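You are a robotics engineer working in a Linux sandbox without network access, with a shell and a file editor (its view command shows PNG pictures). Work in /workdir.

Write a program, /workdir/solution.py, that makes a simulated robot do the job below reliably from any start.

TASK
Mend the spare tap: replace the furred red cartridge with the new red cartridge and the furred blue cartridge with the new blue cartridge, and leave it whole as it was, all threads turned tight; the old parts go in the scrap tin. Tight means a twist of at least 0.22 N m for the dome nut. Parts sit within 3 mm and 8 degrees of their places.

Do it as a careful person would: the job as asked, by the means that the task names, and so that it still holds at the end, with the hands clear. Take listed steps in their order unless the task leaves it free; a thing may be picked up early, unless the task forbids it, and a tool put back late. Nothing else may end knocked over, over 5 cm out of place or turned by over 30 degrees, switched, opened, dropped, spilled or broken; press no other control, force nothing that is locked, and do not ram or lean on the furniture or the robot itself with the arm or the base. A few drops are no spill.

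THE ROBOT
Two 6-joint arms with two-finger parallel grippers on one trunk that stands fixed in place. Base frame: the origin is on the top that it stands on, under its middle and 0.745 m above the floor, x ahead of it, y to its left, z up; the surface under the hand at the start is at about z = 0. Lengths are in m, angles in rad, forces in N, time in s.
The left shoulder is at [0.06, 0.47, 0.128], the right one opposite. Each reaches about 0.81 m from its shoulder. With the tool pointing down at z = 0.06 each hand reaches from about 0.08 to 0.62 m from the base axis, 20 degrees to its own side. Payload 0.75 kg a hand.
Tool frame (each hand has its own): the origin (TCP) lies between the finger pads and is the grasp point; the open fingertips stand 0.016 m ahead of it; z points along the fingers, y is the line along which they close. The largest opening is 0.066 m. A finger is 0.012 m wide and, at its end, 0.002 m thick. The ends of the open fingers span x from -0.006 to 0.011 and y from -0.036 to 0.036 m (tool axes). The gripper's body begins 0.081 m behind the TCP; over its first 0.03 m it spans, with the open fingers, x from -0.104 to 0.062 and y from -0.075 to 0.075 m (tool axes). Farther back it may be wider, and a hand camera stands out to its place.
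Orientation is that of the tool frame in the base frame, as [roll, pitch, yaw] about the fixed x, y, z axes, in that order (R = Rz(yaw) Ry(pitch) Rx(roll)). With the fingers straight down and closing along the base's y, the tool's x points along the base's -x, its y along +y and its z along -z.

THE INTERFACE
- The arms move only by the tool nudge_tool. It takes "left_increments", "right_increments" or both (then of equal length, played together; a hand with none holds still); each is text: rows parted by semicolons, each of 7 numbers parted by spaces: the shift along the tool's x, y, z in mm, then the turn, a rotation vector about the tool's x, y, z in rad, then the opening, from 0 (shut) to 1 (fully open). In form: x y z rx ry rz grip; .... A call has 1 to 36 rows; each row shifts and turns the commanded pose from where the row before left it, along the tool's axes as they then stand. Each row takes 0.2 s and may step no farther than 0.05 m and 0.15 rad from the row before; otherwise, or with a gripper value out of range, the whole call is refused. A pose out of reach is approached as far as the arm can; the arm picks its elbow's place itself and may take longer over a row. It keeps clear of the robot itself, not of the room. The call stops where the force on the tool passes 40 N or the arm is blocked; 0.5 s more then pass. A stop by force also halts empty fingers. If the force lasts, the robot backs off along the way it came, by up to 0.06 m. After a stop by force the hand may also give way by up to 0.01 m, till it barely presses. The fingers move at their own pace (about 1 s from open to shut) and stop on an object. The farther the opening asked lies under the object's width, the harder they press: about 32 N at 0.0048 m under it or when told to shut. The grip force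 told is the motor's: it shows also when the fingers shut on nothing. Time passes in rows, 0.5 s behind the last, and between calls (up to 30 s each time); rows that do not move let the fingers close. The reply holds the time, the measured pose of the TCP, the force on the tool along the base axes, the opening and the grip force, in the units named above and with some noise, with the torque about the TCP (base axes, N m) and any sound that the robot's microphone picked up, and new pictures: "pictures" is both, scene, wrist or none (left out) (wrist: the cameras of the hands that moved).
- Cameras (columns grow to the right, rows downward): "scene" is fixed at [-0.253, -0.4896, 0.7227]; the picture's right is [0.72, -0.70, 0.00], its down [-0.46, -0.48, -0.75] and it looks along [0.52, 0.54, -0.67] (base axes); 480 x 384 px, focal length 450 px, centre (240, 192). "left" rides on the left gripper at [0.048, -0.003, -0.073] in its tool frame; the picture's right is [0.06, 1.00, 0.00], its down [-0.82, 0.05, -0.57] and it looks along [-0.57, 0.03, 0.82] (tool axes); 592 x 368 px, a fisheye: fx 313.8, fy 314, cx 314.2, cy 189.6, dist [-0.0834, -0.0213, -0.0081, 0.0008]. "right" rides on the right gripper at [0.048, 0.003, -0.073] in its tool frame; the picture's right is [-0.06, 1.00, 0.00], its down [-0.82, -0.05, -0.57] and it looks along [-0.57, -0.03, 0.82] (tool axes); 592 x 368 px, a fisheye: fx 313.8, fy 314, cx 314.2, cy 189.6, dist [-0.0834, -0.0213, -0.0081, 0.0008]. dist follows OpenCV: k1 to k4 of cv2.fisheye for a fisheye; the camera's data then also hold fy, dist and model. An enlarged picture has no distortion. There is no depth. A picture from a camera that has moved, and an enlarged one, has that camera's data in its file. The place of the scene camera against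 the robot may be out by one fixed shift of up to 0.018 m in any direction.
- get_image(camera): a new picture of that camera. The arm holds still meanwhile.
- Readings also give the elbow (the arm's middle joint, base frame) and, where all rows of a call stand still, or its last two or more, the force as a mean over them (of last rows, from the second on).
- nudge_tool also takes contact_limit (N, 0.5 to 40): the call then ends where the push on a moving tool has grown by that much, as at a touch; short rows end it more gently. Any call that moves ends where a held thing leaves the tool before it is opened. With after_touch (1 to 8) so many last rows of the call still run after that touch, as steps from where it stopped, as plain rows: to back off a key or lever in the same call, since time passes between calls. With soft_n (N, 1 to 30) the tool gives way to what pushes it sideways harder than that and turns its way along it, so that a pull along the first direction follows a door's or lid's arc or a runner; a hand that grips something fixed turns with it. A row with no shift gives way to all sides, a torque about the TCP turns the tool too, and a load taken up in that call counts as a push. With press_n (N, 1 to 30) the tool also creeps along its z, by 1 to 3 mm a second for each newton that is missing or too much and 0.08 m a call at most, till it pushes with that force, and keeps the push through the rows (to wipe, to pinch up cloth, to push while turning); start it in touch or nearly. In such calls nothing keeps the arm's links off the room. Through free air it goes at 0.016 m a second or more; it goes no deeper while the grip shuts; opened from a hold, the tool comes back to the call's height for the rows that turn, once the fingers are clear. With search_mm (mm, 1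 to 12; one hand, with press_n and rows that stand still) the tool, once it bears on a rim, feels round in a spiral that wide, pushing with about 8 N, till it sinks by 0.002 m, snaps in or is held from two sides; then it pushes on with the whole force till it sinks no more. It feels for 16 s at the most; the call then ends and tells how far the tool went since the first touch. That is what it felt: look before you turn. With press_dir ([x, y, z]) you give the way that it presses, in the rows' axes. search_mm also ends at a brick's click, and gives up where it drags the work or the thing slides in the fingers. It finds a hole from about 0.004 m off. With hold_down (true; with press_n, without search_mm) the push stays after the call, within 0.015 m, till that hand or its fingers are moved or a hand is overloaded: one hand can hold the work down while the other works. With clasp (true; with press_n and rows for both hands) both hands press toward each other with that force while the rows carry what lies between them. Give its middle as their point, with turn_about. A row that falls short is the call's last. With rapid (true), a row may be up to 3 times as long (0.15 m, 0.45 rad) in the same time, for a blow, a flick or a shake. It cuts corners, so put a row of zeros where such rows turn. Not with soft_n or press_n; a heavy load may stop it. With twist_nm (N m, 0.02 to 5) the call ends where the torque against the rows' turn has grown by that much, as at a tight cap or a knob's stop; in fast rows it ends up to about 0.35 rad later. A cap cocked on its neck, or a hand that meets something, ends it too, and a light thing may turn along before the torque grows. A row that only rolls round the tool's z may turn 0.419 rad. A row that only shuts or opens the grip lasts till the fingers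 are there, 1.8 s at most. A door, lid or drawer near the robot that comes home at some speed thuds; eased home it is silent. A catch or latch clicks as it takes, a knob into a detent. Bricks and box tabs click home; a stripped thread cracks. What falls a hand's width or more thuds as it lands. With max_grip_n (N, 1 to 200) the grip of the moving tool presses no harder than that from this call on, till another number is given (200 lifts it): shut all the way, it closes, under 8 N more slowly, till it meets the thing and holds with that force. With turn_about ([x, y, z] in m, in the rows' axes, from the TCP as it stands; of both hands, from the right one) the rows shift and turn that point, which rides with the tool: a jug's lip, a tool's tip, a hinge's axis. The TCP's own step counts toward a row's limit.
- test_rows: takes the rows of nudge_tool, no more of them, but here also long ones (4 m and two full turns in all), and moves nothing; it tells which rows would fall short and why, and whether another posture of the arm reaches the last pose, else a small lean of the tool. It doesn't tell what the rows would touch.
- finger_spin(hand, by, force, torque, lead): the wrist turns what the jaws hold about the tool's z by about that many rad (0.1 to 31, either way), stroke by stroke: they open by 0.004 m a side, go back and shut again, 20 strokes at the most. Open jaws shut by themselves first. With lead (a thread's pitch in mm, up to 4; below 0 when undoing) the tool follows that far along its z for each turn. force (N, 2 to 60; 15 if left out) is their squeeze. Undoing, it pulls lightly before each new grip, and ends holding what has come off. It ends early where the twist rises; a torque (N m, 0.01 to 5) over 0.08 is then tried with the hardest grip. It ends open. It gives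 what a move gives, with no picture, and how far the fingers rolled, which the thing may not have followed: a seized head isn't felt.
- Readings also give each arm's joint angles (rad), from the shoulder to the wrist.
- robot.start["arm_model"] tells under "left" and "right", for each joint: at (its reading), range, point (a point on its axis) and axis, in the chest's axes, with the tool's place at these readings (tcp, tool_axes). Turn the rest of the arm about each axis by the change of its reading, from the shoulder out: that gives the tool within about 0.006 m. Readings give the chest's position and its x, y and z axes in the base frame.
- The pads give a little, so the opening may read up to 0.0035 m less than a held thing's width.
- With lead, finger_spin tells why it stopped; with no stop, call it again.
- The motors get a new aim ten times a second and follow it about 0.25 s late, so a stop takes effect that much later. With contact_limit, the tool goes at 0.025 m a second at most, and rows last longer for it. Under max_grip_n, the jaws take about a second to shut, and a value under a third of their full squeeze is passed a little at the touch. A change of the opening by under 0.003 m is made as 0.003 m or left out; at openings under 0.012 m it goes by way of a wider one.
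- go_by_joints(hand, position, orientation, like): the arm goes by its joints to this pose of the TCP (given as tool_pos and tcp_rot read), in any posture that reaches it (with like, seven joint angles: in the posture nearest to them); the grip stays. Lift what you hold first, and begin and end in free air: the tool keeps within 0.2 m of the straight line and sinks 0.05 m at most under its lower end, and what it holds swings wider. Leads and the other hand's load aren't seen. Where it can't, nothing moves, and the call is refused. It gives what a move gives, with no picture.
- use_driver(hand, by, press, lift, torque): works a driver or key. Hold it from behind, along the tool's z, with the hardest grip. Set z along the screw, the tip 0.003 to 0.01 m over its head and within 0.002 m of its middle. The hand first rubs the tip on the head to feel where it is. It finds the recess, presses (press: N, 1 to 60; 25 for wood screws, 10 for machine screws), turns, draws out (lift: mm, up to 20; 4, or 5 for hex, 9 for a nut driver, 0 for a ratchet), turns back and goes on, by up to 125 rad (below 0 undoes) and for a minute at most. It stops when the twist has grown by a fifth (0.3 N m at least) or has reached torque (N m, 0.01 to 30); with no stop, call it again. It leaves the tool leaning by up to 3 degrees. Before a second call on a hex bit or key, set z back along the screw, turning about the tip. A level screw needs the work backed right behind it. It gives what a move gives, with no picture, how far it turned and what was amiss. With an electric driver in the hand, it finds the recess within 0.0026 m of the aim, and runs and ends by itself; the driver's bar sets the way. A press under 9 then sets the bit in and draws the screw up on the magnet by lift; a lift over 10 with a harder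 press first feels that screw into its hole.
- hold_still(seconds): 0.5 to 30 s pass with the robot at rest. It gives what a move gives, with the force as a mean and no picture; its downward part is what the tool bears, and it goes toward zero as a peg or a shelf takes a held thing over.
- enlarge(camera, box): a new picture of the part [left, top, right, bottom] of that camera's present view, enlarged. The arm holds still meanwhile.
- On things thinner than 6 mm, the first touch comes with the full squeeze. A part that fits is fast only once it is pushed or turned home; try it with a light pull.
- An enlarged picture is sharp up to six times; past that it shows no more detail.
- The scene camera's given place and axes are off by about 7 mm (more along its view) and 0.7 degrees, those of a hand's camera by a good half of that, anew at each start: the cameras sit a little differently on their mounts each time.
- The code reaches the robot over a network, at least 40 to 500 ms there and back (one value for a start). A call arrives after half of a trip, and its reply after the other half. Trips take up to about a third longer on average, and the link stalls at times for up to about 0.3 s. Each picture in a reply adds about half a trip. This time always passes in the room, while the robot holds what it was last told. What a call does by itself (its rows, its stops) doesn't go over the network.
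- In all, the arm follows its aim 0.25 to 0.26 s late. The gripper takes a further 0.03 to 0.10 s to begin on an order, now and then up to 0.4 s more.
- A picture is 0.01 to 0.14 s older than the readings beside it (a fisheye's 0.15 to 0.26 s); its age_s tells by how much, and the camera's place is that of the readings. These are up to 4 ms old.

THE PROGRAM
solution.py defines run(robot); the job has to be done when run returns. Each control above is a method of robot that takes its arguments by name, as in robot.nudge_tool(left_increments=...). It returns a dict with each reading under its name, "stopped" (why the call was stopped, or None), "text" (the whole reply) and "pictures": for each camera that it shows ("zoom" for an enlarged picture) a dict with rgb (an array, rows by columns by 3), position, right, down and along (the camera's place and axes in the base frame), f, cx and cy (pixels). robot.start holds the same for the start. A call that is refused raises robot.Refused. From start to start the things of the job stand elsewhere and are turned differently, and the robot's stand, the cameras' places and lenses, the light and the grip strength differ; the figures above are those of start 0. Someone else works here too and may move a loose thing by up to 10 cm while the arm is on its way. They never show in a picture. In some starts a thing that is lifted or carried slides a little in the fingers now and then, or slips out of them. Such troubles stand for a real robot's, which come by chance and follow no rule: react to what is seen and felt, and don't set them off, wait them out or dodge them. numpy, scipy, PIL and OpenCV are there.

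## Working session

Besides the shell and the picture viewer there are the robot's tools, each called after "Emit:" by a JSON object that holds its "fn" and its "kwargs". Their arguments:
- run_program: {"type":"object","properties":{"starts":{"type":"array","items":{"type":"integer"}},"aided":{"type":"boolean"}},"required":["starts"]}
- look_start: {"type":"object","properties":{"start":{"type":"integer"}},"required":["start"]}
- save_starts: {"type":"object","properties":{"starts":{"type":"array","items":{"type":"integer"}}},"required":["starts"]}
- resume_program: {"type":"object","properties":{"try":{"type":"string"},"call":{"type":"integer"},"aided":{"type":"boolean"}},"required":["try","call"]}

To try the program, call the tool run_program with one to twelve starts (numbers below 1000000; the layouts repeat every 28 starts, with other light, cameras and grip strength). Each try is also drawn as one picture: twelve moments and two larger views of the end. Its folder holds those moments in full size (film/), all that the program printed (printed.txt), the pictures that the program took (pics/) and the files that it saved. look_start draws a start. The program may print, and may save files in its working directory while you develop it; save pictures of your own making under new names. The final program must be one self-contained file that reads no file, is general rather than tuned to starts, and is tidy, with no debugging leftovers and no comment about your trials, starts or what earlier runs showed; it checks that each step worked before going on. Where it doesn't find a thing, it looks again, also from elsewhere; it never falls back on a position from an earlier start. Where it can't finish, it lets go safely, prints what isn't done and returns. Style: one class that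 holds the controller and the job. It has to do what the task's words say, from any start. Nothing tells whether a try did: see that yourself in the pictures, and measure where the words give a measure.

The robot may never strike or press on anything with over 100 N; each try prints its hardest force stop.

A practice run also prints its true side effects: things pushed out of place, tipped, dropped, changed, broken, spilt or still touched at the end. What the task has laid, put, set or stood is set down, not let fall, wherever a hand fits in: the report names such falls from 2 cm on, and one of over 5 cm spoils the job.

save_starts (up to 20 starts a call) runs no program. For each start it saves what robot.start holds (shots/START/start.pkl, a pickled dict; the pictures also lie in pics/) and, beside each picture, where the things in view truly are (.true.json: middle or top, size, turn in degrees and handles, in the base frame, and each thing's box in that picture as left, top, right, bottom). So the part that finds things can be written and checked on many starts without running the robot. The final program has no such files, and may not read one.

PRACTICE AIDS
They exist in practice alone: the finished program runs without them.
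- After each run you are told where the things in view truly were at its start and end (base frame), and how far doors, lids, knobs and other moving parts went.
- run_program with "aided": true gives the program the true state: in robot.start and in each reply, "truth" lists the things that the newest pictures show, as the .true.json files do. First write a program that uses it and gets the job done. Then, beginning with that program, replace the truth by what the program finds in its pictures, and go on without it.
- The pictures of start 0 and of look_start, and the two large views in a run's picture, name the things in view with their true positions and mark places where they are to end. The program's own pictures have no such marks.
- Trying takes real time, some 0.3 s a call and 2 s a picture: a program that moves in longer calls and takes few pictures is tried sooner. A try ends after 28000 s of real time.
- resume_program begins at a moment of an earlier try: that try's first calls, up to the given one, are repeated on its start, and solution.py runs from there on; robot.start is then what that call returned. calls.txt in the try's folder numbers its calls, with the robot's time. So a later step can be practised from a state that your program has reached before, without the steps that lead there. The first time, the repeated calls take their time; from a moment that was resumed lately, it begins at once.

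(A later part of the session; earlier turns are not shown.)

Emit:
{"fn": "run_program", "kwargs": {"starts": [28,30,37,38,43,33,35,34], "aided": true}}

```text
start 28: the program ran to its end; ended at 1711 s after 982 calls; force stops 2, the hardest at 43 N; side effects: none; picture: runs/029_start28/film.png
truly, at the start (base frame, m): new red cartridge middle [0.13, -0.271, 0.04], turned -118.0 degrees; new blue cartridge middle [0.403, -0.045, 0.025], turned -142.0 degrees; dome nut middle [0.26, 0.04, 0.086], turned -90.0 degrees; hot tap head middle [0.26, 0.04, 0.123], turned -90.0 degrees; dome nut middle [0.26, -0.14, 0.086], turned -90.0 degrees; cold tap head middle [0.26, -0.14, 0.123], turned -90.0 degrees; scrap top [0.26, 0.178, 0.013], turned -90.0 degrees; spare tap middle [0.219, -0.05, 0.079], turned -90.0 degrees; scrap tin middle [0.26, 0.178, 0.021], turned -90.0 degrees; spare tap leaflet middle [0.512, 0.008, 0.133], turned -90.0 degrees; green work board middle [0.23, -0.05, 0.005], turned -90.0 degrees
truly, at the end (base frame, m): new red cartridge middle [0.259, 0.04, 0.094], turned -89.0 degrees; dome nut middle [0.261, 0.04, 0.086], turned 45.0 degrees; hot tap head middle [0.261, 0.04, 0.123], turned -89.0 degrees; dome nut middle [0.261, -0.14, 0.086], turned 50.0 degrees; cold tap head middle [0.261, -0.14, 0.123], turned -90.0 degrees; furred red cartridge middle [0.259, 0.192, 0.044], turned 0.0 degrees; furred blue cartridge middle [0.222, 0.193, 0.044], turned -90.0 degrees; scrap top [0.261, 0.177, 0.013], turned -90.0 degrees; scrap tin middle [0.261, 0.177, 0.021], turned -90.0 degrees; spare tap middle [0.219, -0.05, 0.079], turned -90.0 degrees; green work board middle [0.23, -0.05, 0.005], turned -90.0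 degrees; spare tap leaflet middle [0.516, 0.007, 0.133], turned -90.0 degrees

start 30: the program ran to its end; ended at 771 s after 381 calls; force stops 0; side effects: none; picture: runs/029_start30/film.png
truly, at the start (base frame, m): new red cartridge middle [0.171, -0.198, 0.04], turned 7.0 degrees; new blue cartridge middle [0.414, -0.258, 0.014], turned -91.0 degrees; dome nut middle [0.26, 0.09, 0.086], turned -90.0 degrees; hot tap head middle [0.26, 0.09, 0.123], turned -90.0 degrees; dome nut middle [0.26, -0.09, 0.086], turned -90.0 degrees; cold tap head middle [0.26, -0.09, 0.123], turned -90.0 degrees; scrap top [0.26, 0.228, 0.013], turned -90.0 degrees; spare tap middle [0.219, 0.0, 0.079], turned -90.0 degrees; scrap tin middle [0.26, 0.228, 0.021], turned -90.0 degrees; green work board middle [0.23, 0.0, 0.005], turned -90.0 degrees; spare tap leaflet middle [0.529, 0.111, 0.133], turned -95.0 degrees
truly, at the end (base frame, m): new red cartridge middle [0.259, 0.089, 0.094], turned -90.0 degrees; new blue cartridge middle [0.414, -0.258, 0.014], turned -91.0 degrees; dome nut middle [0.121, 0.269, 0.027], turned -62.0 degrees; hot tap head middle [0.301, 0.343, 0.016], turned 179.0 degrees; dome nut middle [0.26, -0.09, 0.086], turned -90.0 degrees; cold tap head middle [0.26, -0.09, 0.123], turned -90.0 degrees; furred red cartridge middle [0.299, 0.242, 0.044], turned 0.0 degrees; scrap top [0.261, 0.227, 0.013], turned -90.0 degrees; scrap tin middle [0.261, 0.227, 0.021], turned -90.0 degrees; spare tap middle [0.219, 0.0, 0.079], turned -90.0 degrees; spare tap leaflet middle [0.529, 0.111, 0.133], turned -95.0 degrees; green work board middle [0.23, 0.0, 0.005], turned -90.0 degrees
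trouble at 318 10 fitting the hot dome nut the hot dome nut is not where it was
trouble at 365 10 fitting the hot dome nut the hot dome nut cannot be picked up where it is
trouble at 369 10 fitting the hot dome nut the hot dome nut cannot be picked up where it is
trouble at 372 10 fitting the hot dome nut the hot dome nut cannot be picked up where it is
trouble at 375 10 fitting the hot dome nut the hot dome nut cannot be picked up where it is
Stopped because the hot dome nut cannot be picked up where it is. Not done: fitting the hot dome nut, fitting the hot tap head, fetching the new blue cartridge, taking off the cold tap head, taking off the cold dome nut, taking off the furred blue cartridge, scrapping the furred blue cartridge, fitting the new blue cartridge, fitting the cold dome nut, fitting the cold tap head.

start 37: the program ran to its end; ended at 304 s after 157 calls; force stops 0; side effects: dm hot head is still touched; picture: runs/029_start37/film.png
truly, at the start (base frame, m): new red cartridge middle [0.213, -0.202, 0.04], turned -11.0 degrees; new blue cartridge middle [0.488, -0.178, 0.011], turned 77.0 degrees; dome nut middle [0.31, 0.09, 0.086], turned -90.0 degrees; hot tap head middle [0.31, 0.09, 0.123], turned -90.0 degrees; dome nut middle [0.31, -0.09, 0.086], turned -90.0 degrees; cold tap head middle [0.31, -0.09, 0.123], turned -90.0 degrees; scrap top [0.31, 0.228, 0.013], turned -90.0 degrees; spare tap middle [0.269, 0.0, 0.079], turned -90.0 degrees; green work board middle [0.28, 0.0, 0.005], turned -90.0 degrees; scrap tin middle [0.31, 0.228, 0.021], turned -90.0 degrees; spare tap leaflet middle [0.582, 0.048, 0.133], turned -92.0 degrees
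truly, at the end (base frame, m): new red cartridge middle [0.17, 0.137, 0.04], turned 81.0 degrees; dome nut middle [0.31, 0.09, 0.086], turned -90.0 degrees; hot tap head middle [0.313, 0.085, 0.2], turned -90.0 degrees; dome nut middle [0.31, -0.09, 0.086], turned -90.0 degrees; cold tap head middle [0.31, -0.09, 0.123], turned -90.0 degrees; furred red cartridge middle [0.308, 0.09, 0.094], turned -90.0 degrees; scrap top [0.31, 0.228, 0.013], turned -90.0 degrees; spare tap middle [0.269, 0.0, 0.079], turned -90.0 degrees; green work board middle [0.28, 0.0, 0.005], turned -90.0 degrees; scrap tin middle [0.31, 0.228, 0.021], turned -90.0 degrees; spare tap leaflet middle [0.582, 0.048, 0.133], turned -92.0 degrees
trouble at 142 5 taking off the hot tap head there is no room for the hot tap head
trouble at 145 5 taking off the hot tap head there is no room for the hot tap head
trouble at 148 5 taking off the hot tap head there is no room for the hot tap head
trouble at 150 5 taking off the hot tap head there is no room for the hot tap head
trouble at 152 5 taking off the hot tap head there is no room for the hot tap head
Stopped because there is no room for the hot tap head. Not done: taking off the hot tap head, taking off the hot dome nut, taking off the furred red cartridge, scrapping the furred red cartridge, fitting the new red cartridge, fitting the hot dome nut, fitting the hot tap head, fetching the new blue cartridge, taking off the cold tap head, taking off the cold dome nut, taking off the furred blue cartridge, scrapping the furred blue cartridge, fitting the new blue cartridge, fitting the cold dome nut, fitting the cold tap head.
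The left hand could not be cleared away: there is no room for the hot tap head.

start 38: the program ran to its end; ended at 1698 s after 969 calls; force stops 2, the hardest at 40 N; side effects: none; picture: runs/029_start38/film.png
truly, at the start (base frame, m): new red cartridge middle [0.184, -0.241, 0.04], turned -19.0 degrees; new blue cartridge middle [0.412, 0.04, 0.011], turned 103.0 degrees; dome nut middle [0.26, 0.09, 0.086], turned -90.0 degrees; hot tap head middle [0.26, 0.09, 0.123], turned -90.0 degrees; dome nut middle [0.26, -0.09, 0.086], turned -90.0 degrees; cold tap head middle [0.26, -0.09, 0.123], turned -90.0 degrees; scrap top [0.26, 0.228, 0.013], turned -90.0 degrees; spare tap middle [0.219, 0.0, 0.079], turned -90.0 degrees; scrap tin middle [0.26, 0.228, 0.021], turned -90.0 degrees; green work board middle [0.23, 0.0, 0.005], turned -90.0 degrees; spare tap leaflet middle [0.543, 0.022, 0.133], turned -92.0 degrees
truly, at the end (base frame, m): new red cartridge middle [0.258, 0.091, 0.094], turned -91.0 degrees; dome nut middle [0.26, 0.091, 0.086], turned -132.0 degrees; hot tap head middle [0.26, 0.091, 0.123], turned -91.0 degrees; dome nut middle [0.26, -0.089, 0.086], turned 55.0 degrees; cold tap head middle [0.261, -0.089, 0.124], turned -91.0 degrees; furred red cartridge middle [0.264, 0.241, 0.044], turned 0.0 degrees; furred blue cartridge middle [0.226, 0.247, 0.044], turned 180.0 degrees; scrap top [0.262, 0.227, 0.013], turned -90.0 degrees; scrap tin middle [0.262, 0.227, 0.021], turned -90.0 degrees; spare tap middle [0.219, 0.001, 0.079], turned -90.0 degrees; green work board middle [0.23, 0.0, 0.005], turned -90.0 degrees

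start 43: the program ran to its end; ended at 1049 s after 540 calls; force stops 0; side effects: none; picture: runs/029_start43/film.png
truly, at the start (base frame, m): new red cartridge middle [0.163, -0.277, 0.04], turned 40.0 degrees; new blue cartridge middle [0.452, -0.219, 0.011], turned 93.0 degrees; dome nut middle [0.31, 0.04, 0.086], turned -90.0 degrees; hot tap head middle [0.31, 0.04, 0.123], turned -90.0 degrees; dome nut middle [0.31, -0.14, 0.086], turned -90.0 degrees; cold tap head middle [0.31, -0.14, 0.123], turned -90.0 degrees; scrap top [0.31, 0.178, 0.013], turned -90.0 degrees; spare tap middle [0.269, -0.05, 0.079], turned -90.0 degrees; scrap tin middle [0.31, 0.178, 0.021], turned -90.0 degrees; green work board middle [0.28, -0.05, 0.005], turned -90.0 degrees; spare tap leaflet middle [0.58, -0.068, 0.133], turned -91.0 degrees
truly, at the end (base frame, m): new red cartridge middle [0.308, 0.039, 0.094], turned -88.0 degrees; new blue cartridge middle [0.452, -0.219, 0.011], turned 93.0 degrees; dome nut middle [0.311, 0.039, 0.086], turned 29.0 degrees; hot tap head middle [0.311, 0.039, 0.123], turned -88.0 degrees; dome nut middle [0.31, -0.141, 0.086], turned -90.0 degrees; cold tap head middle [0.31, -0.141, 0.123], turned -90.0 degrees; furred red cartridge middle [0.311, 0.193, 0.044], turned 0.0 degrees; scrap top [0.31, 0.177, 0.013], turned -90.0 degrees; scrap tin middle [0.31, 0.177, 0.021], turned -90.0 degrees; spare tap middle [0.269, -0.051, 0.079], turned -90.0 degrees; green work board middle [0.28, -0.051, 0.005], turned -90.0 degrees
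trouble at 518 12 fetching the new blue cartridge the new blue cartridge cannot be picked up where it is
trouble at 522 12 fetching the new blue cartridge the new blue cartridge cannot be picked up where it is
trouble at 526 12 fetching the new blue cartridge the new blue cartridge cannot be picked up where it is
trouble at 529 12 fetching the new blue cartridge the new blue cartridge cannot be picked up where it is
trouble at 532 12 fetching the new blue cartridge the new blue cartridge cannot be picked up where it is
Stopped because the new blue cartridge cannot be picked up where it is. Not done: fetching the new blue cartridge, taking off the cold tap head, taking off the cold dome nut, taking off the furred blue cartridge, scrapping the furred blue cartridge, fitting the new blue cartridge, fitting the cold dome nut, fitting the cold tap head.

start 33: the program ran to its end; ended at 1673 s after 887 calls; force stops 5, the hardest at 40 N; side effects: none; picture: runs/029_start33/film.png
truly, at the start (base frame, m): new red cartridge middle [0.272, -0.22, 0.04], turned 152.0 degrees; new blue cartridge middle [0.464, -0.135, 0.04], turned 99.0 degrees; dome nut middle [0.36, 0.04, 0.086], turned -90.0 degrees; hot tap head middle [0.36, 0.04, 0.123], turned -90.0 degrees; dome nut middle [0.36, -0.14, 0.086], turned -90.0 degrees; cold tap head middle [0.36, -0.14, 0.123], turned -90.0 degrees; scrap top [0.36, 0.178, 0.013], turned -90.0 degrees; spare tap middle [0.319, -0.05, 0.079], turned -90.0 degrees; scrap tin middle [0.36, 0.178, 0.021], turned -90.0 degrees; green work board middle [0.33, -0.05, 0.005], turned -90.0 degrees; spare tap leaflet middle [0.632, -0.092, 0.133], turned -87.0 degrees
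truly, at the end (base frame, m): new red cartridge middle [0.357, 0.039, 0.094], turned -90.0 degrees; dome nut middle [0.359, 0.039, 0.086], turned 57.0 degrees; hot tap head middle [0.359, 0.039, 0.123], turned -90.0 degrees; dome nut middle [0.359, -0.141, 0.086], turned 90.0 degrees; cold tap head middle [0.359, -0.141, 0.123], turned -91.0 degrees; furred red cartridge middle [0.36, 0.189, 0.044], turned 0.0 degrees; furred blue cartridge middle [0.396, 0.192, 0.044], turned 90.0 degrees; scrap top [0.36, 0.177, 0.013], turned -90.0 degrees; scrap tin middle [0.36, 0.177, 0.021], turned -90.0 degrees; spare tap middle [0.318, -0.051, 0.079], turned -90.0 degrees; green work board middle [0.33, -0.05, 0.005], turned -90.0 degrees

start 35: the program ran to its end; ended at 1766 s after 904 calls; force stops 3, the hardest at 40 N; side effects: none; picture: runs/029_start35/film.png
truly, at the start (base frame, m): new red cartridge middle [0.255, -0.179, 0.04], turned -167.0 degrees; new blue cartridge middle [0.458, -0.057, 0.04], turned -128.0 degrees; dome nut middle [0.36, 0.09, 0.086], turned -90.0 degrees; hot tap head middle [0.36, 0.09, 0.123], turned -90.0 degrees; dome nut middle [0.36, -0.09, 0.086], turned -90.0 degrees; cold tap head middle [0.36, -0.09, 0.123], turned -90.0 degrees; scrap top [0.36, 0.228, 0.013], turned -90.0 degrees; spare tap middle [0.319, 0.0, 0.079], turned -90.0 degrees; green work board middle [0.33, 0.0, 0.005], turned -90.0 degrees; scrap tin middle [0.36, 0.228, 0.021], turned -90.0 degrees; spare tap leaflet middle [0.64, 0.009, 0.133], turned -86.0 degrees
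truly, at the end (base frame, m): new red cartridge middle [0.358, 0.089, 0.094], turned -92.0 degrees; new blue cartridge middle [0.358, -0.092, 0.094], turned -90.0 degrees; dome nut middle [0.361, 0.089, 0.086], turned 59.0 degrees; hot tap head middle [0.36, 0.089, 0.123], turned -90.0 degrees; dome nut middle [0.36, -0.091, 0.086], turned -148.0 degrees; cold tap head middle [0.36, -0.091, 0.123], turned -90.0 degrees; furred red cartridge middle [0.363, 0.24, 0.044], turned 1.0 degrees; furred blue cartridge middle [0.321, 0.242, 0.044], turned -90.0 degrees; scrap top [0.361, 0.227, 0.013], turned -90.0 degrees; scrap tin middle [0.361, 0.227, 0.021], turned -90.0 degrees; spare tap middle [0.319, -0.001, 0.079], turned -90.0 degrees; green work board middle [0.33, 0.0, 0.005], turned -90.0 degrees

start 34: the program ran to its end; ended at 1706 s after 981 calls; force stops 5, the hardest at 40 N; side effects: none; picture: runs/029_start34/film.png
truly, at the start (base frame, m): new red cartridge middle [0.214, -0.247, 0.04], turned -90.0 degrees; new blue cartridge middle [0.452, 0.042, 0.04], turned 49.0 degrees; dome nut middle [0.36, 0.04, 0.086], turned -90.0 degrees; hot tap head middle [0.36, 0.04, 0.123], turned -90.0 degrees; dome nut middle [0.36, -0.14, 0.086], turned -90.0 degrees; cold tap head middle [0.36, -0.14, 0.123], turned -90.0 degrees; scrap top [0.36, 0.178, 0.013], turned -90.0 degrees; spare tap middle [0.319, -0.05, 0.079], turned -90.0 degrees; green work board middle [0.33, -0.05, 0.005], turned -90.0 degrees; scrap tin middle [0.36, 0.178, 0.021], turned -90.0 degrees; spare tap leaflet middle [0.626, -0.131, 0.133], turned -88.0 degrees
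truly, at the end (base frame, m): new red cartridge middle [0.358, 0.039, 0.094], turned -90.0 degrees; new blue cartridge middle [0.358, -0.141, 0.094], turned -90.0 degrees; dome nut middle [0.36, 0.039, 0.086], turned 43.0 degrees; hot tap head middle [0.36, 0.039, 0.123], turned -90.0 degrees; dome nut middle [0.36, -0.141, 0.086], turned 156.0 degrees; cold tap head middle [0.36, -0.141, 0.123], turned -90.0 degrees; furred red cartridge middle [0.362, 0.191, 0.044], turned 1.0 degrees; furred blue cartridge middle [0.327, 0.193, 0.044], turned 90.0 degrees; scrap tin middle [0.361, 0.177, 0.021], turned -90.0 degrees; spare tap middle [0.318, -0.051, 0.079], turned -90.0 degrees; green work board middle [0.33, -0.05, 0.005], turned -90.0 degrees; spare tap leaflet middle [0.626, -0.131, 0.133], turned -88.0 degrees
```

```bash
cd /workdir && wc -l src/*.py dev/dbg.py && cat src/00_head.py src/10_motion.py
```

```text
  252 src/00_head.py
  281 src/10_motion.py
   86 src/15_plan.py
  169 src/20_calib.py
   85 src/25_survey.py
  260 src/30_parts.py
  163 src/40_handling.py
  254 src/50_job.py
    4 src/90_run.py
  148 dev/dbg.py
 1702 total
"""Mend the spare tap: swap both furred cartridges for new ones and put the tap together again.

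All places are in the tap's frame: its origin lies on the table midway between the two valves,
x points away from the spout's mouth, y towards the hot valve and z up.
"""
from itertools import islice, product
from types import SimpleNamespace

import cv2
import numpy as np
from scipy.ndimage import gaussian_filter1d, map_coordinates
from scipy.optimize import least_squares
from scipy.spatial.transform import Rotation

# The robot.
JOINTS = [0, 1, 3, 4, 5, 6]
FULL_GAP = 0.066
# How far each of an arm's errors (see make_arm) may be expected to lie from its first guess.
ERROR_SPREAD = np.array([0.01] * 3 + [0.04] * 3 + [0.005] * 3 + [0.008] * 3 + [0.02, 0.02, 0.004, 0.05])
# Corners of a finger's outline in the tool frame, y counted outwards from its pad.
FINGER = np.array([[0.0135, 0.0148, -0.0100], [0.00965, 0.0, 0.0155],
                   [-0.0005, -0.0002, 0.0155], [-0.0179, 0.0047, -0.0300]])

# Where the shut fingers end.
FINGERTIP = np.array([0.0046, 0.0, 0.0155])
# How stiffly the joints follow their aim, in N m per rad.
STIFFNESS = np.array([220, 220, 220, 40, 40, 20])

# The tap, the slab under it and the green of the board under that.
BOARD_Z, SLAB_Z = 0.009, 0.0365
SLAB = (-0.060, 0.060, -0.135, 0.135)
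BOARD = (-0.1662, 0.1058, -0.296, 0.296)
VALVE_Y, BOSS_Z, SPINDLE_Z = 0.09, 0.078, 0.125
CAP_Z, CAP_RADIUS = 0.139, 0.0099
# Half the scrap tin's length and width, the heights of its floor and rim, and the leaflet's lean and half width.
TIN, TIN_FLOOR, TIN_RIM = (0.075, 0.055), 0.013, 0.033
LEAFLET_LEAN, LEAFLET_HALF = 0.62, 0.21
UP = np.array([0.0, 0.0, 1.0])

# The agreement between a picture and a part's shape from which the part counts as seen.
PLAINLY_SEEN = 0.3
# The wrist's torque reading (N m) at which a dome nut is tight, with the wrist's own friction allowed for.
TIGHT = 0.45
# The nut's pitch, and by how many degrees one stroke of the wrist turns it.
PITCH, STROKE = 0.0015, 300
# How far from its foot a lying cartridge is gripped, and what the fingers then read.
BODY_GRIP, BODY_WIDTH = 0.032, 0.0238
ATTEMPTS = 5


class Trouble(Exception):
    """A step has failed."""


def turn(vector):
    return Rotation.from_rotvec(vector).as_matrix()


def turn_of(matrix):
    return Rotation.from_matrix(matrix).as_rotvec()


def unit(vector):
    vector = np.asarray(vector, float)
    return vector / (np.linalg.norm(vector, axis=-1, keepdims=True) + 1e-12)


def wrap(angle, period=360.0):
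    return (angle + period / 2) % period - period / 2


def heading(vector):
    return np.degrees(np.arctan2(vector[1], vector[0]))


def upright(yaw):
    return turn(np.radians(yaw) * UP)


def downward(yaw, lean=0.0):
    """The tool pointing down, its camera looking along `yaw`; `lean` swings the tips that way."""
    return upright(yaw) @ turn([0, np.radians(180 - lean), 0])


def lattice(*axes):
    return np.array(list(product(*axes)), float)


def block(middle, half, rounding=0.0, axes=np.eye(3)):
    """An obstacle: a box grown all round by `rounding`."""
    return np.asarray(middle, float), axes, np.asarray(half, float), rounding


# Slab, deck, the spout's column, tube and mouth, and the valves.
TAP = [block((0, 0, 0), (SLAB[1], SLAB[3], SLAB_Z)), block((0, 0, 0), (0, VALVE_Y, 0.036), 0.027),
       block((0, 0, 0), (0, 0, 0.13), 0.02), block((-0.065, 0, 0.138), (0.065, 0, 0), 0.013),
       block((-0.13, 0, 0.12), (0, 0, 0.02), 0.013),
       *[block((0, y, 0.09), (0.012, 0.012, 0.033), 0.017) for y in (VALVE_Y, -VALVE_Y)]]

WORK_BOARD = block((-0.03, 0, 0), (0.14, 0.3, BOARD_Z))


def hand_outline(gap):
    """Points all over the hand in the tool frame, and the room that each of them can do without."""
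    finger = np.vstack([lattice(x, (gap / 2, gap / 2 + y), [z]) for x, y, z in (
        ((-0.001, 0.010), 0.003, 0.0155), ((-0.005, 0.012), 0.009, 0.003), ((-0.010, 0.014), 0.016, -0.010),
        ((-0.016, 0.018), 0.025, -0.023), ((-0.022, 0.022), 0.034, -0.036), ((-0.035, 0, 0.03), 0.036, -0.055))])
    points = np.vstack([finger, finger * [1, -1, 1],
                        lattice((-0.035, 0, 0.035), np.linspace(-0.075, 0.075, 7), (-0.081, -0.111)),
                        lattice((0.045, 0.062), (-0.012, 0.012), (-0.078, -0.095)),
                        lattice((-0.07, -0.108), (-0.025, 0, 0.025), (-0.1, -0.125, -0.15)),
                        lattice((-0.035, 0.035), (-0.035, 0.035), (-0.15, -0.19, -0.23))])
    return points, np.clip(0.005 + 0.2 * points[:, 2], 0, 0.0065)


def rings(*sizes):
    """Points on circles about the z axis, each given by its radius and height."""
    angles = np.linspace(0, 2 * np.pi, 24, endpoint=False)
    return np.array([(radius * np.cos(a), radius * np.sin(a), height) for radius, height in sizes for a in angles])


def make_shape(pieces, **measures):
    """A part made of convex pieces, each with a look, its points and a plane that parts it from the first."""
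    looks, points, planes = zip(*pieces)
    ends = np.cumsum([0] + [len(p) for p in points])
    points = np.vstack(points)
    low, high = points.min(0), points.max(0)
    return SimpleNamespace(looks=looks, points=points, spans=[slice(a, b) for a, b in zip(ends, ends[1:])],
                           planes=np.array(planes, float), middle=(low + high) / 2, half=(high - low) / 2,
                           corners=lattice(*zip(low, high)), **measures)


# A part's origin is the middle of its foot, and a cartridge's lug points along its x. It is told from afar
# by its mark (look, height, radius), and taken at the height `grip` with the fingers `opening` apart, which
# then read `width`. On the tap its foot lies at the height `seat`.
CARTRIDGE = make_shape(
    [("colour", rings((0.0107, 0), (0.0124, 0.002), (0.0124, 0.035), (0.0116, 0.0358)), (0, 0, 0, 0)),
     ("lug", np.vstack([lattice((0.0122, 0.0164), (-0.0024, 0.0024), (0.0074, 0.0188)),
                        lattice((0.0122, 0.0164), (-0.001, 0.001), [0.0054])]), (1, 0, 0, -0.0122)),
     ("brass", rings((0.0063, 0.0358), (0.0063, 0.0402)), (0, 0, 1, -0.036)),
     ("brass", np.vstack([lattice((-0.0039, 0.0039), (-0.0039, 0.0039), (0.0402, 0.0597)),
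                          lattice((-0.0028, 0.0028), (-0.0028, 0.0028), [0.0617])]), (0, 0, 1, -0.036))],
    mark=("colour", 0.018, 0.014), grip=0.0592, opening=0.046, width=0.0068, seat=0.063)
HEAD = make_shape(
    [("mirror", rings((0.011, 0), (0.012, 0.03)), (0, 0, 0, 0)),
     *[("metal", lattice((0.012, 0.027), (-0.004, 0.004), (0.02, 0.023)) @ upright(yaw).T,
        (*upright(yaw)[:, 0], -0.012)) for yaw in (0, 90, 180, 270)],
     ("colour", rings((CAP_RADIUS, 0.032)), (0, 0, 1, -0.03))],
    mark=("colour", 0.032, 0.01), grip=0.0195, opening=FULL_GAP, width=0.0533, seat=0.107)
NUT = make_shape(
    [("mirror", rings((0.023, 0), (0.023, 0.022)), (0, 0, 0, 0)),
     ("metal", rings((0.0205, 0.025), (0.017, 0.031), (0.011, 0.0345)), (0, 0, 1, -0.022)),
     ("hole", rings((0.008, 0.035)), (0, 0, 1, -0.035))],
    mark=("metal", 0.03, 0.018), grip=0.0185, opening=0.059, width=0.0461, seat=0.069)


def compose(first, second):
    """The pose that lies at `second` in the frame of `first`; a pose is a place and axes."""
    return first[0] + (first[1] @ second[0][..., None])[..., 0], first[1] @ second[1]


def invert(pose):
    back = np.swapaxes(pose[1], -1, -2)
    return -(back @ pose[0][..., None])[..., 0], back


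def raised(pose, height):
    return pose[0] + height * UP, pose[1]


def tipped(axes, tilt):
    """Axes swung the shortest way until their z is `tilt` degrees off the vertical."""
    swing = np.radians(tilt) - np.arccos(np.clip(axes[2, 2], -1, 1))
    return turn(swing * unit(np.cross(UP, axes[:, 2]))) @ axes


def stands(pose):
    return pose[1][2, 2] > np.cos(np.radians(12))


def ramp(value, low, high):
    """Rises from -1 at `low` to 1 at `high`."""
    return np.clip(2 * (value - low) / (high - low) - 1, -1, 1)


def climb(score, spread, rounds, crowd=36):
    """The offsets from zero that score best, by a search whose random tries follow the better ones."""
    random, size = np.random.default_rng(0), len(spread)
    mean, scatter = np.zeros(size), np.eye(size)
    for _ in range(rounds):
        tries = mean + random.standard_normal((crowd, size)) @ np.linalg.cholesky(scatter).T
        tries[0] = mean
        scores = score(tries * spread)
        better = tries[np.argsort(-scores)[:crowd // 4]] - mean
        scatter = 0.55 * scatter + 0.45 * better.T @ better / len(better) + 1e-9 * np.eye(size)
        mean = mean + better.mean(0)
    return tries[scores.argmax()] * spread, scores.max()


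def project(lens, points):
    """Pixels of points given in a camera's own axes."""
    x, y, z = np.moveaxis(points, -1, 0)
    if "dist" in lens:
        off_axis = np.hypot(x, y) + 1e-12
        angle = np.arctan2(off_axis, z)
        scale = angle * np.polyval([*lens["dist"][::-1], 1], np.minimum(angle, 1.3) ** 2) / off_axis
    else:
        scale = 1 / np.maximum(z, 1e-4)
    return np.stack([lens["f"] * scale * x + lens["cx"],
                     lens.get("fy", lens["f"]) * scale * y + lens["cy"]], -1)


def sight_lines(lens, pixels):
    """Directions of pixels in a camera's own axes."""
    pixels = np.asarray(pixels, float)
    x = (pixels[..., 0] - lens["cx"]) / lens["f"]
    y = (pixels[..., 1] - lens["cy"]) / lens.get("fy", lens["f"])
    if "dist" not in lens:
        return unit(np.stack([x, y, np.ones_like(x)], -1))
    radius = np.hypot(x, y) + 1e-12
    table = np.linspace(0, 1.3, 400)
    angle = np.interp(radius, table * np.polyval([*lens["dist"][::-1], 1], table ** 2), table)
    return np.stack([np.sin(angle) * x / radius, np.sin(angle) * y / radius, np.cos(angle)], -1)


def sample(image, pixels, order=1):
    return map_coordinates(image, [pixels[..., 1], pixels[..., 0]], order=order, cval=0)


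def find_edges(image, usable, pixels, normals, reach):
    """Where `image` rises most steeply along each normal: the places and the steepness."""
    steps = np.arange(-reach - 4, reach + 4.01, 0.5)
    line = pixels[:, None] + steps[None, :, None] * normals[:, None]
    along = (normals[:, ::-1] * [1.5, -1.5])[:, None]
    profile = sum(sample(image, line + k * along) for k in (-1, 0, 1)) / 3
    slope = 2 * gaussian_filter1d(profile, 2.4, axis=1, order=1)
    slope[sample(usable, line, 0) == 0] = 0
    slope[:, :8] = slope[:, -8:] = 0
    rows, best = np.arange(len(pixels)), np.clip(slope.argmax(1), 1, len(steps) - 2)
    before, peak, after = slope[rows, best - 1], slope[rows, best], slope[rows, best + 1]
    offset = steps[best] + 0.25 * np.clip((before - after) / (before - 2 * peak + after - 1e-9), -2, 2)
    return pixels + offset[:, None] * normals, np.where((before > 0) & (after > 0), peak, 0)


def edge_normals(to_pixels, points, tangents, outwards):
    """Pixels of points on an edge, and the edge's normals there that point to the `outwards` side."""
    pixels = to_pixels(points)
    normals = unit(to_pixels(points + 1e-4 * tangents) - pixels)[:, ::-1] * [-1, 1]
    side = ((to_pixels(points + 1e-4 * outwards) - pixels) * normals).sum(1)
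    return pixels, normals * np.sign(side)[:, None]


class TapMender:
    """Controls both arms, finds the things with the hand cameras and does the job."""

    def __init__(self, robot):
        self.robot = robot
        self.left, self.right = self.arms = [self.make_arm("left", 1), self.make_arm("right", -1)]
        self.parts, self.furniture, self.heard, self.attempt = [], {}, set(), 0
        self.read(robot.start)

    # ------------------------------------------------------------------ kinematics

    def make_arm(self, name, side):
        start = self.robot.start
        model, picture = start["arm_model"][name], start["pictures"][name]
        chest, axes = np.array(start["chest position"]), np.array(start["chest axes"])
        tool = Rotation.from_euler("xyz", start[name + "_tcp_rot"]).as_matrix()
        shoulder, elbow, wrist = np.array(model["point"])[[1, 3, 5]]
        # One arm counts its rolling joints the other way round.
        sense = np.sign(model["axis"][0][2]) ** np.array([1, 0, 0, 1, 0, 1])
        return SimpleNamespace(
            name=name, side=side, colour="red" if side > 0 else "blue", grip=1.0, load=None, width=0.0, aside=False,
            span=np.linalg.norm(elbow - shoulder) + np.linalg.norm(wrist - elbow),
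            hand_length=np.linalg.norm(model["tcp"] - wrist),
            sense=sense, at=np.array(model["at"])[JOINTS] * sense, limits=np.array(model["range"])[JOINTS],
            points=np.array(model["point"])[JOINTS] @ axes + chest,
            axes=unit(np.array(model["axis"])[JOINTS] @ axes) * sense[:, None],
            tcp=np.array(model["tcp"]) @ axes + chest,
            tool=turn(turn_of((np.array(model["tool_axes"]) @ axes).T)),
            camera_place=tool.T @ (picture["position"] - np.array(start[name + "_tool_pos"])),
            camera_axes=tool.T @ self.picture_axes(picture), lens=picture,
            # Joint offsets (6), shift and turn of the camera (3 + 3), the tap's origin and yaw (3 + 1).
            errors=np.zeros(16), expected=np.zeros(16), outlines=[], views=[], white=None,
            # Half of each joint's dead band, and where the command stands within it.
            play=np.radians([0.22, 0.8, 0.33, 0.22, 0.35, 0.35]), slack=np.zeros(6))

    @staticmethod
    def picture_axes(picture):
        return turn(turn_of(np.c_[picture["right"], picture["down"], picture["along"]]))

    @staticmethod
    def forward(arm, joints):
        """The tool's place, axes and Jacobian in the base frame."""
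        rotation, shift, axes, points = np.eye(3), np.zeros(3), [], []
        for axis, point, step in zip(arm.axes, arm.points, turn(arm.axes * (joints - arm.at)[:, None])):
            axes.append(rotation @ axis)
            points.append(rotation @ point + shift)
            shift = shift + rotation @ (point - step @ point)
            rotation = rotation @ step
        place = rotation @ arm.tcp + shift
        return place, rotation @ arm.tool, np.c_[np.cross(axes, place - np.array(points)), axes].T

    def inverse(self, arm, place, axes, joints):
        """The joints next to the given ones that reach a pose in the base frame, or None."""
        for _ in range(40):
            now, now_axes, jacobian = self.forward(arm, joints)
            error = np.r_[place - now, turn_of(axes @ now_axes.T)]
            if np.abs(error).max() < 1e-5:
                return joints
            step = np.linalg.solve(jacobian.T @ jacobian + 1e-6 * np.eye(6), jacobian.T @ error)
            joints = joints + step / max(1, np.abs(step).max() / 0.4)
        return None

    def pose(self, arm, joints=None, errors=None):
        """The tool's true place and axes in the tap's frame."""
        errors = arm.errors if errors is None else errors
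        place, axes, _ = self.forward(arm, (arm.joints if joints is None else joints) + errors[:6])
        back = turn(-errors[15] * UP)
        return back @ (place - errors[12:15]), back @ axes

    @staticmethod
    def in_tap_frame(arm, point):
        return (point - arm.errors[12:15]) @ turn(arm.errors[15] * UP)

    def stretch(self, arm, place, axes):
        """The share of the arm's full length that poses call for."""
        wrist = place - arm.hand_length * axes[..., 2]
        return np.linalg.norm(wrist - self.in_tap_frame(arm, arm.points[1]), axis=-1) / arm.span

    def within_reach(self, arm, place, axes):
        """A pose, its tips swung outwards as far as the arm needs to reach the place."""
        place = np.asarray(place, float)
        hinge = unit(np.cross(place - self.in_tap_frame(arm, arm.points[1]), UP))
        for lean in np.radians(np.arange(0, 60, 3)):
            leaned = turn(lean * hinge) @ axes
            if self.stretch(arm, place, leaned) < 0.98:
                break
        return place, leaned

    def solve(self, arm, place, axes, near=None):
        """The joint readings at which the tool has a pose in the tap's frame, or None."""
        if self.stretch(arm, place, axes) > 1:
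            return None
        out = turn(arm.errors[15] * UP)
        place, axes = out @ place + arm.errors[12:15], out @ axes
        if near is None:
            waist = arm.at[0] + np.radians(heading(place - arm.points[0]) - heading(arm.tcp - arm.points[0]))
            near = np.array([waist, 0, 1.2, 0, 1.5, waist - np.radians(heading(-axes[:, 0]))])
        joints = self.inverse(arm, place, axes, near + arm.errors[:6])
        if joints is None:
            return None
        joints = joints - arm.errors[:6]
        joints[5] = wrap(joints[5], 2 * np.pi)
        return joints if self.leeway(arm, joints) > 0.03 else None

    @staticmethod
    def leeway(arm, joints):
        """How far the joints are from the ends of their ranges."""
        return np.minimum(joints - arm.limits[:, 0], arm.limits[:, 1] - joints).min()

    def mount(self, arm, errors=None):
        """The camera's true place and axes in the tool frame."""
        errors = arm.errors if errors is None else errors
        return arm.camera_place + errors[6:9], turn(errors[9:12]) @ arm.camera_axes

    # ------------------------------------------------------------------ motion

    def read(self, reply):
        self.heard |= {sound for sound in ("snap", "pop", "thud") if sound in str(reply.get("heard"))}
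        for arm in self.arms:
            name = arm.name
            if name + "_tool_pos" not in reply:
                continue
            coarse = np.array(reply[name + "_joint angles"])[JOINTS] * arm.sense
            axes = Rotation.from_euler("xyz", reply[name + "_tcp_rot"]).as_matrix()
            fine = self.inverse(arm, np.array(reply[name + "_tool_pos"]), axes, coarse)
            arm.joints = coarse if fine is None or np.abs(fine - coarse).max() > 0.02 else fine
            arm.gap, arm.squeeze = reply[name + "_finger_gap"], reply[name + "_grasp_force"]
            arm.force, arm.moment = np.array(reply[name + "_force"]), np.array(reply[name + "_moment"])
        return reply

    def send(self, arm, rows, **options):
        """Plays rows of shift (m) and turn; returns why the arm was stopped, or None."""
        for first in range(0, len(rows), 36):
            text = ";".join(" ".join(f"{v:.5f}" for v in (*np.multiply(row[:3], 1000), *row[3:], arm.grip))
                            for row in rows[first:first + 36])
            reply = self.read(self.robot.nudge_tool(**{arm.name + "_increments": text}, **options))
            if reply["stopped"]:
                arm.slack = np.zeros(6)
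                return reply["stopped"]
        return None

    def follow(self, arm, path, rest=0, dead=0.0, slow=1, touching=False, **options):
        """Leads the joints along a path, taking up each one's dead band wherever it reverses."""
        before, slack = arm.joints, np.clip(arm.slack, -arm.play, arm.play)
        commands, last = [before + arm.slack], before
        for joints in path:
            moving = np.abs(joints - last) > np.maximum(dead, 1e-4)
            slack = np.where(moving, np.sign(joints - last) * arm.play, slack)
            last = np.where(moving, joints, last)
            commands.append(last + slack)
        rows = []
        for start, end in zip(commands, commands[1:]):
            place, axes, _ = self.forward(arm, start)
            next_place, next_axes, _ = self.forward(arm, end)
            shift, spin = axes.T @ (next_place - place), turn_of(axes.T @ next_axes)
            parts = int(max(np.linalg.norm(shift) / 0.048, np.linalg.norm(spin) / 0.148)) + slow
            rows += [np.r_[turn(spin * i / parts).T @ shift, spin] / parts for i in range(parts)]
        arm.aside = False
        stopped = self.send(arm, rows + [np.zeros(6)] * rest, **options)
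        if not stopped:
            arm.slack = commands[-1] - arm.joints
            if not touching:
                far = np.abs(arm.joints - before) > 3 * arm.play
                arm.slack = np.where(far, slack, np.clip(arm.slack, -arm.play, arm.play))
        return stopped

    def push(self, arm, place, axes, force, slow=4):
        """Aims so far beyond a pose that the soft joints, held there, push upwards with a force."""
        goal = self.solve(arm, place, axes, arm.joints)
        if goal is None:
            raise Trouble(f"the {arm.name} arm cannot reach {np.round(place, 3)}")
        levers = self.forward(arm, goal + arm.errors[:6])[2][2]
        return self.follow(arm, [goal + force * levers / STIFFNESS], rest=1, dead=np.radians(0.03), slow=slow,
                           touching=True)

    def ease(self, arm):
        """Takes a push off without moving."""
        self.follow(arm, [arm.joints], slow=2)

    def drive(self, arm, place, axes, limit, stride=0.003):
        """Works the hand straight up or down to a pose, with no more force than it needs, and eases off.

        Returns by how much it stayed short of the pose when the force reached its limit.
        """
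        height = self.pose(arm)[0][2]
        way, force = np.sign(place[2] - height), 0.0
        while way * (place[2] - height) > 0.0003 and force <= limit:
            before, step = height, min(stride, abs(place[2] - height))
            stopped = self.push(arm, np.r_[place[:2], height + way * step], axes, way * force)
            height = way * max(way * self.pose(arm)[0][2], way * before)
            if stopped:
                break
            if way * (height - before) < step / 3:
                force += 2 + force // 8
            elif way * (height - before) > 1.2 * step:
                force = max(force - 2, 0)
        self.ease(arm)
        return way * (place[2] - height)

    @staticmethod
    def check(arm, stopped):
        if stopped:
            raise Trouble(f"the {arm.name} arm {stopped}")

    def line(self, arm, start, place, axes, step):
        """Joint readings along the straight line to a pose; the wrist rolls the way it has room."""
        goal = self.solve(arm, place, axes)
        if goal is None:
            return None
        first, first_axes = self.pose(arm, start)
        spin = turn_of(first_axes.T @ self.pose(arm, np.r_[goal[:5], start[5]])[1])
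        roll = goal[5] - start[5]
        count = int(max(np.linalg.norm(place - first) / step,
                        (np.linalg.norm(spin) + abs(roll)) / 0.135)) + 1
        path, joints = [], start
        for share in np.arange(1, count + 1) / count:
            joints = self.solve(arm, first + (place - first) * share, first_axes @ turn(spin * share), joints)
            if joints is None:
                joints = start + (goal - start) * share
            path.append(np.r_[joints[:5], start[5] + roll * share])
        return path

    def route(self, arm, start, poses, step=0.03):
        """Joint readings along straight lines through poses, each a place and axes, or None."""
        path = []
        for place, axes in poses:
            part = self.line(arm, path[-1] if path else start, np.asarray(place, float), axes, step)
            if part is None:
                return None
            path += part
        return path

    def move(self, arm, *poses, step=0.03):
        """Moves through poses in free air."""
        path = self.route(arm, arm.joints, poses, step)
        if path is None:
            raise Trouble(f"the {arm.name} arm cannot reach {np.round(poses[-1][0], 3)}")
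        self.check(arm, self.follow(arm, path))

    def settle(self, arm, place, axes, within=0.0006, point=(0, 0, 0), tries=10):
        """Corrects the pose until a point of the tool is within reach of its aim; returns the miss."""
        aim = place + axes @ point
        for attempt in range(tries + 1):
            now, now_axes = self.pose(arm)
            error, twist = aim - now - now_axes @ point, turn_of(axes @ now_axes.T)
            miss = np.linalg.norm(error * [1, 1, 0.3])
            level = np.linalg.norm(twist) < np.radians(0.8)
            if (level and miss < within * (1 + attempt / tries)) or attempt == tries:
                return miss
            goal = self.solve(arm, place, axes, arm.joints)
            if goal is None:
                raise Trouble(f"the {arm.name} arm cannot reach {np.round(place, 3)}")
            if level:
                # The wrist sticks and slips, so the three big joints take up what it leaves.
                goal = arm.joints.copy()
                reached = lambda q: (lambda p, r: p + r @ point)(*self.pose(arm, q))
                slopes = np.array([reached(goal + 1e-4 * e) - reached(goal) for e in np.eye(6)[:3]]).T / 1e-4
                goal[:3] += np.linalg.solve(slopes, error)
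            path = [arm.joints + (goal - arm.joints) * k for k in (0.5, 0.85, 1.0)]
            self.follow(arm, path, rest=1, dead=np.radians(0.006))

    def measure_play(self, arm):
        """Swings every joint to and fro to learn its dead band."""
        middle, swing = arm.joints, np.radians([1.5, 2.5, 1.5, 1.5, 1.5, 1.5]) * [1, 1, 1, 1, 1, -1]
        guess, ends = arm.play.copy(), []
        for way in (1, -1, 1, -1, 1):
            start, command = arm.joints, arm.joints + arm.slack
            goal = middle + way * swing
            self.follow(arm, [start + (goal - start) * k for k in (0.3, 0.6, 0.8, 0.92, 1.0)], rest=1)
            ends.append(way * (goal + way * guess - command - (arm.joints - start)) / 2)
        arm.play = np.clip(np.mean(ends[1:], 0), 0.3 * guess, 3 * guess)
        arm.slack = np.sign(swing) * arm.play

    def jaws(self, arm, gap, force=200):
        """Opens the fingers to a gap, or shuts them (gap 0) with a force."""
        arm.grip = min(gap / FULL_GAP, 1.0)
        self.send(arm, [np.zeros(6)], max_grip_n=force)

    def rest(self, seconds=0.5):
        self.read(self.robot.hold_still(seconds=seconds))
```

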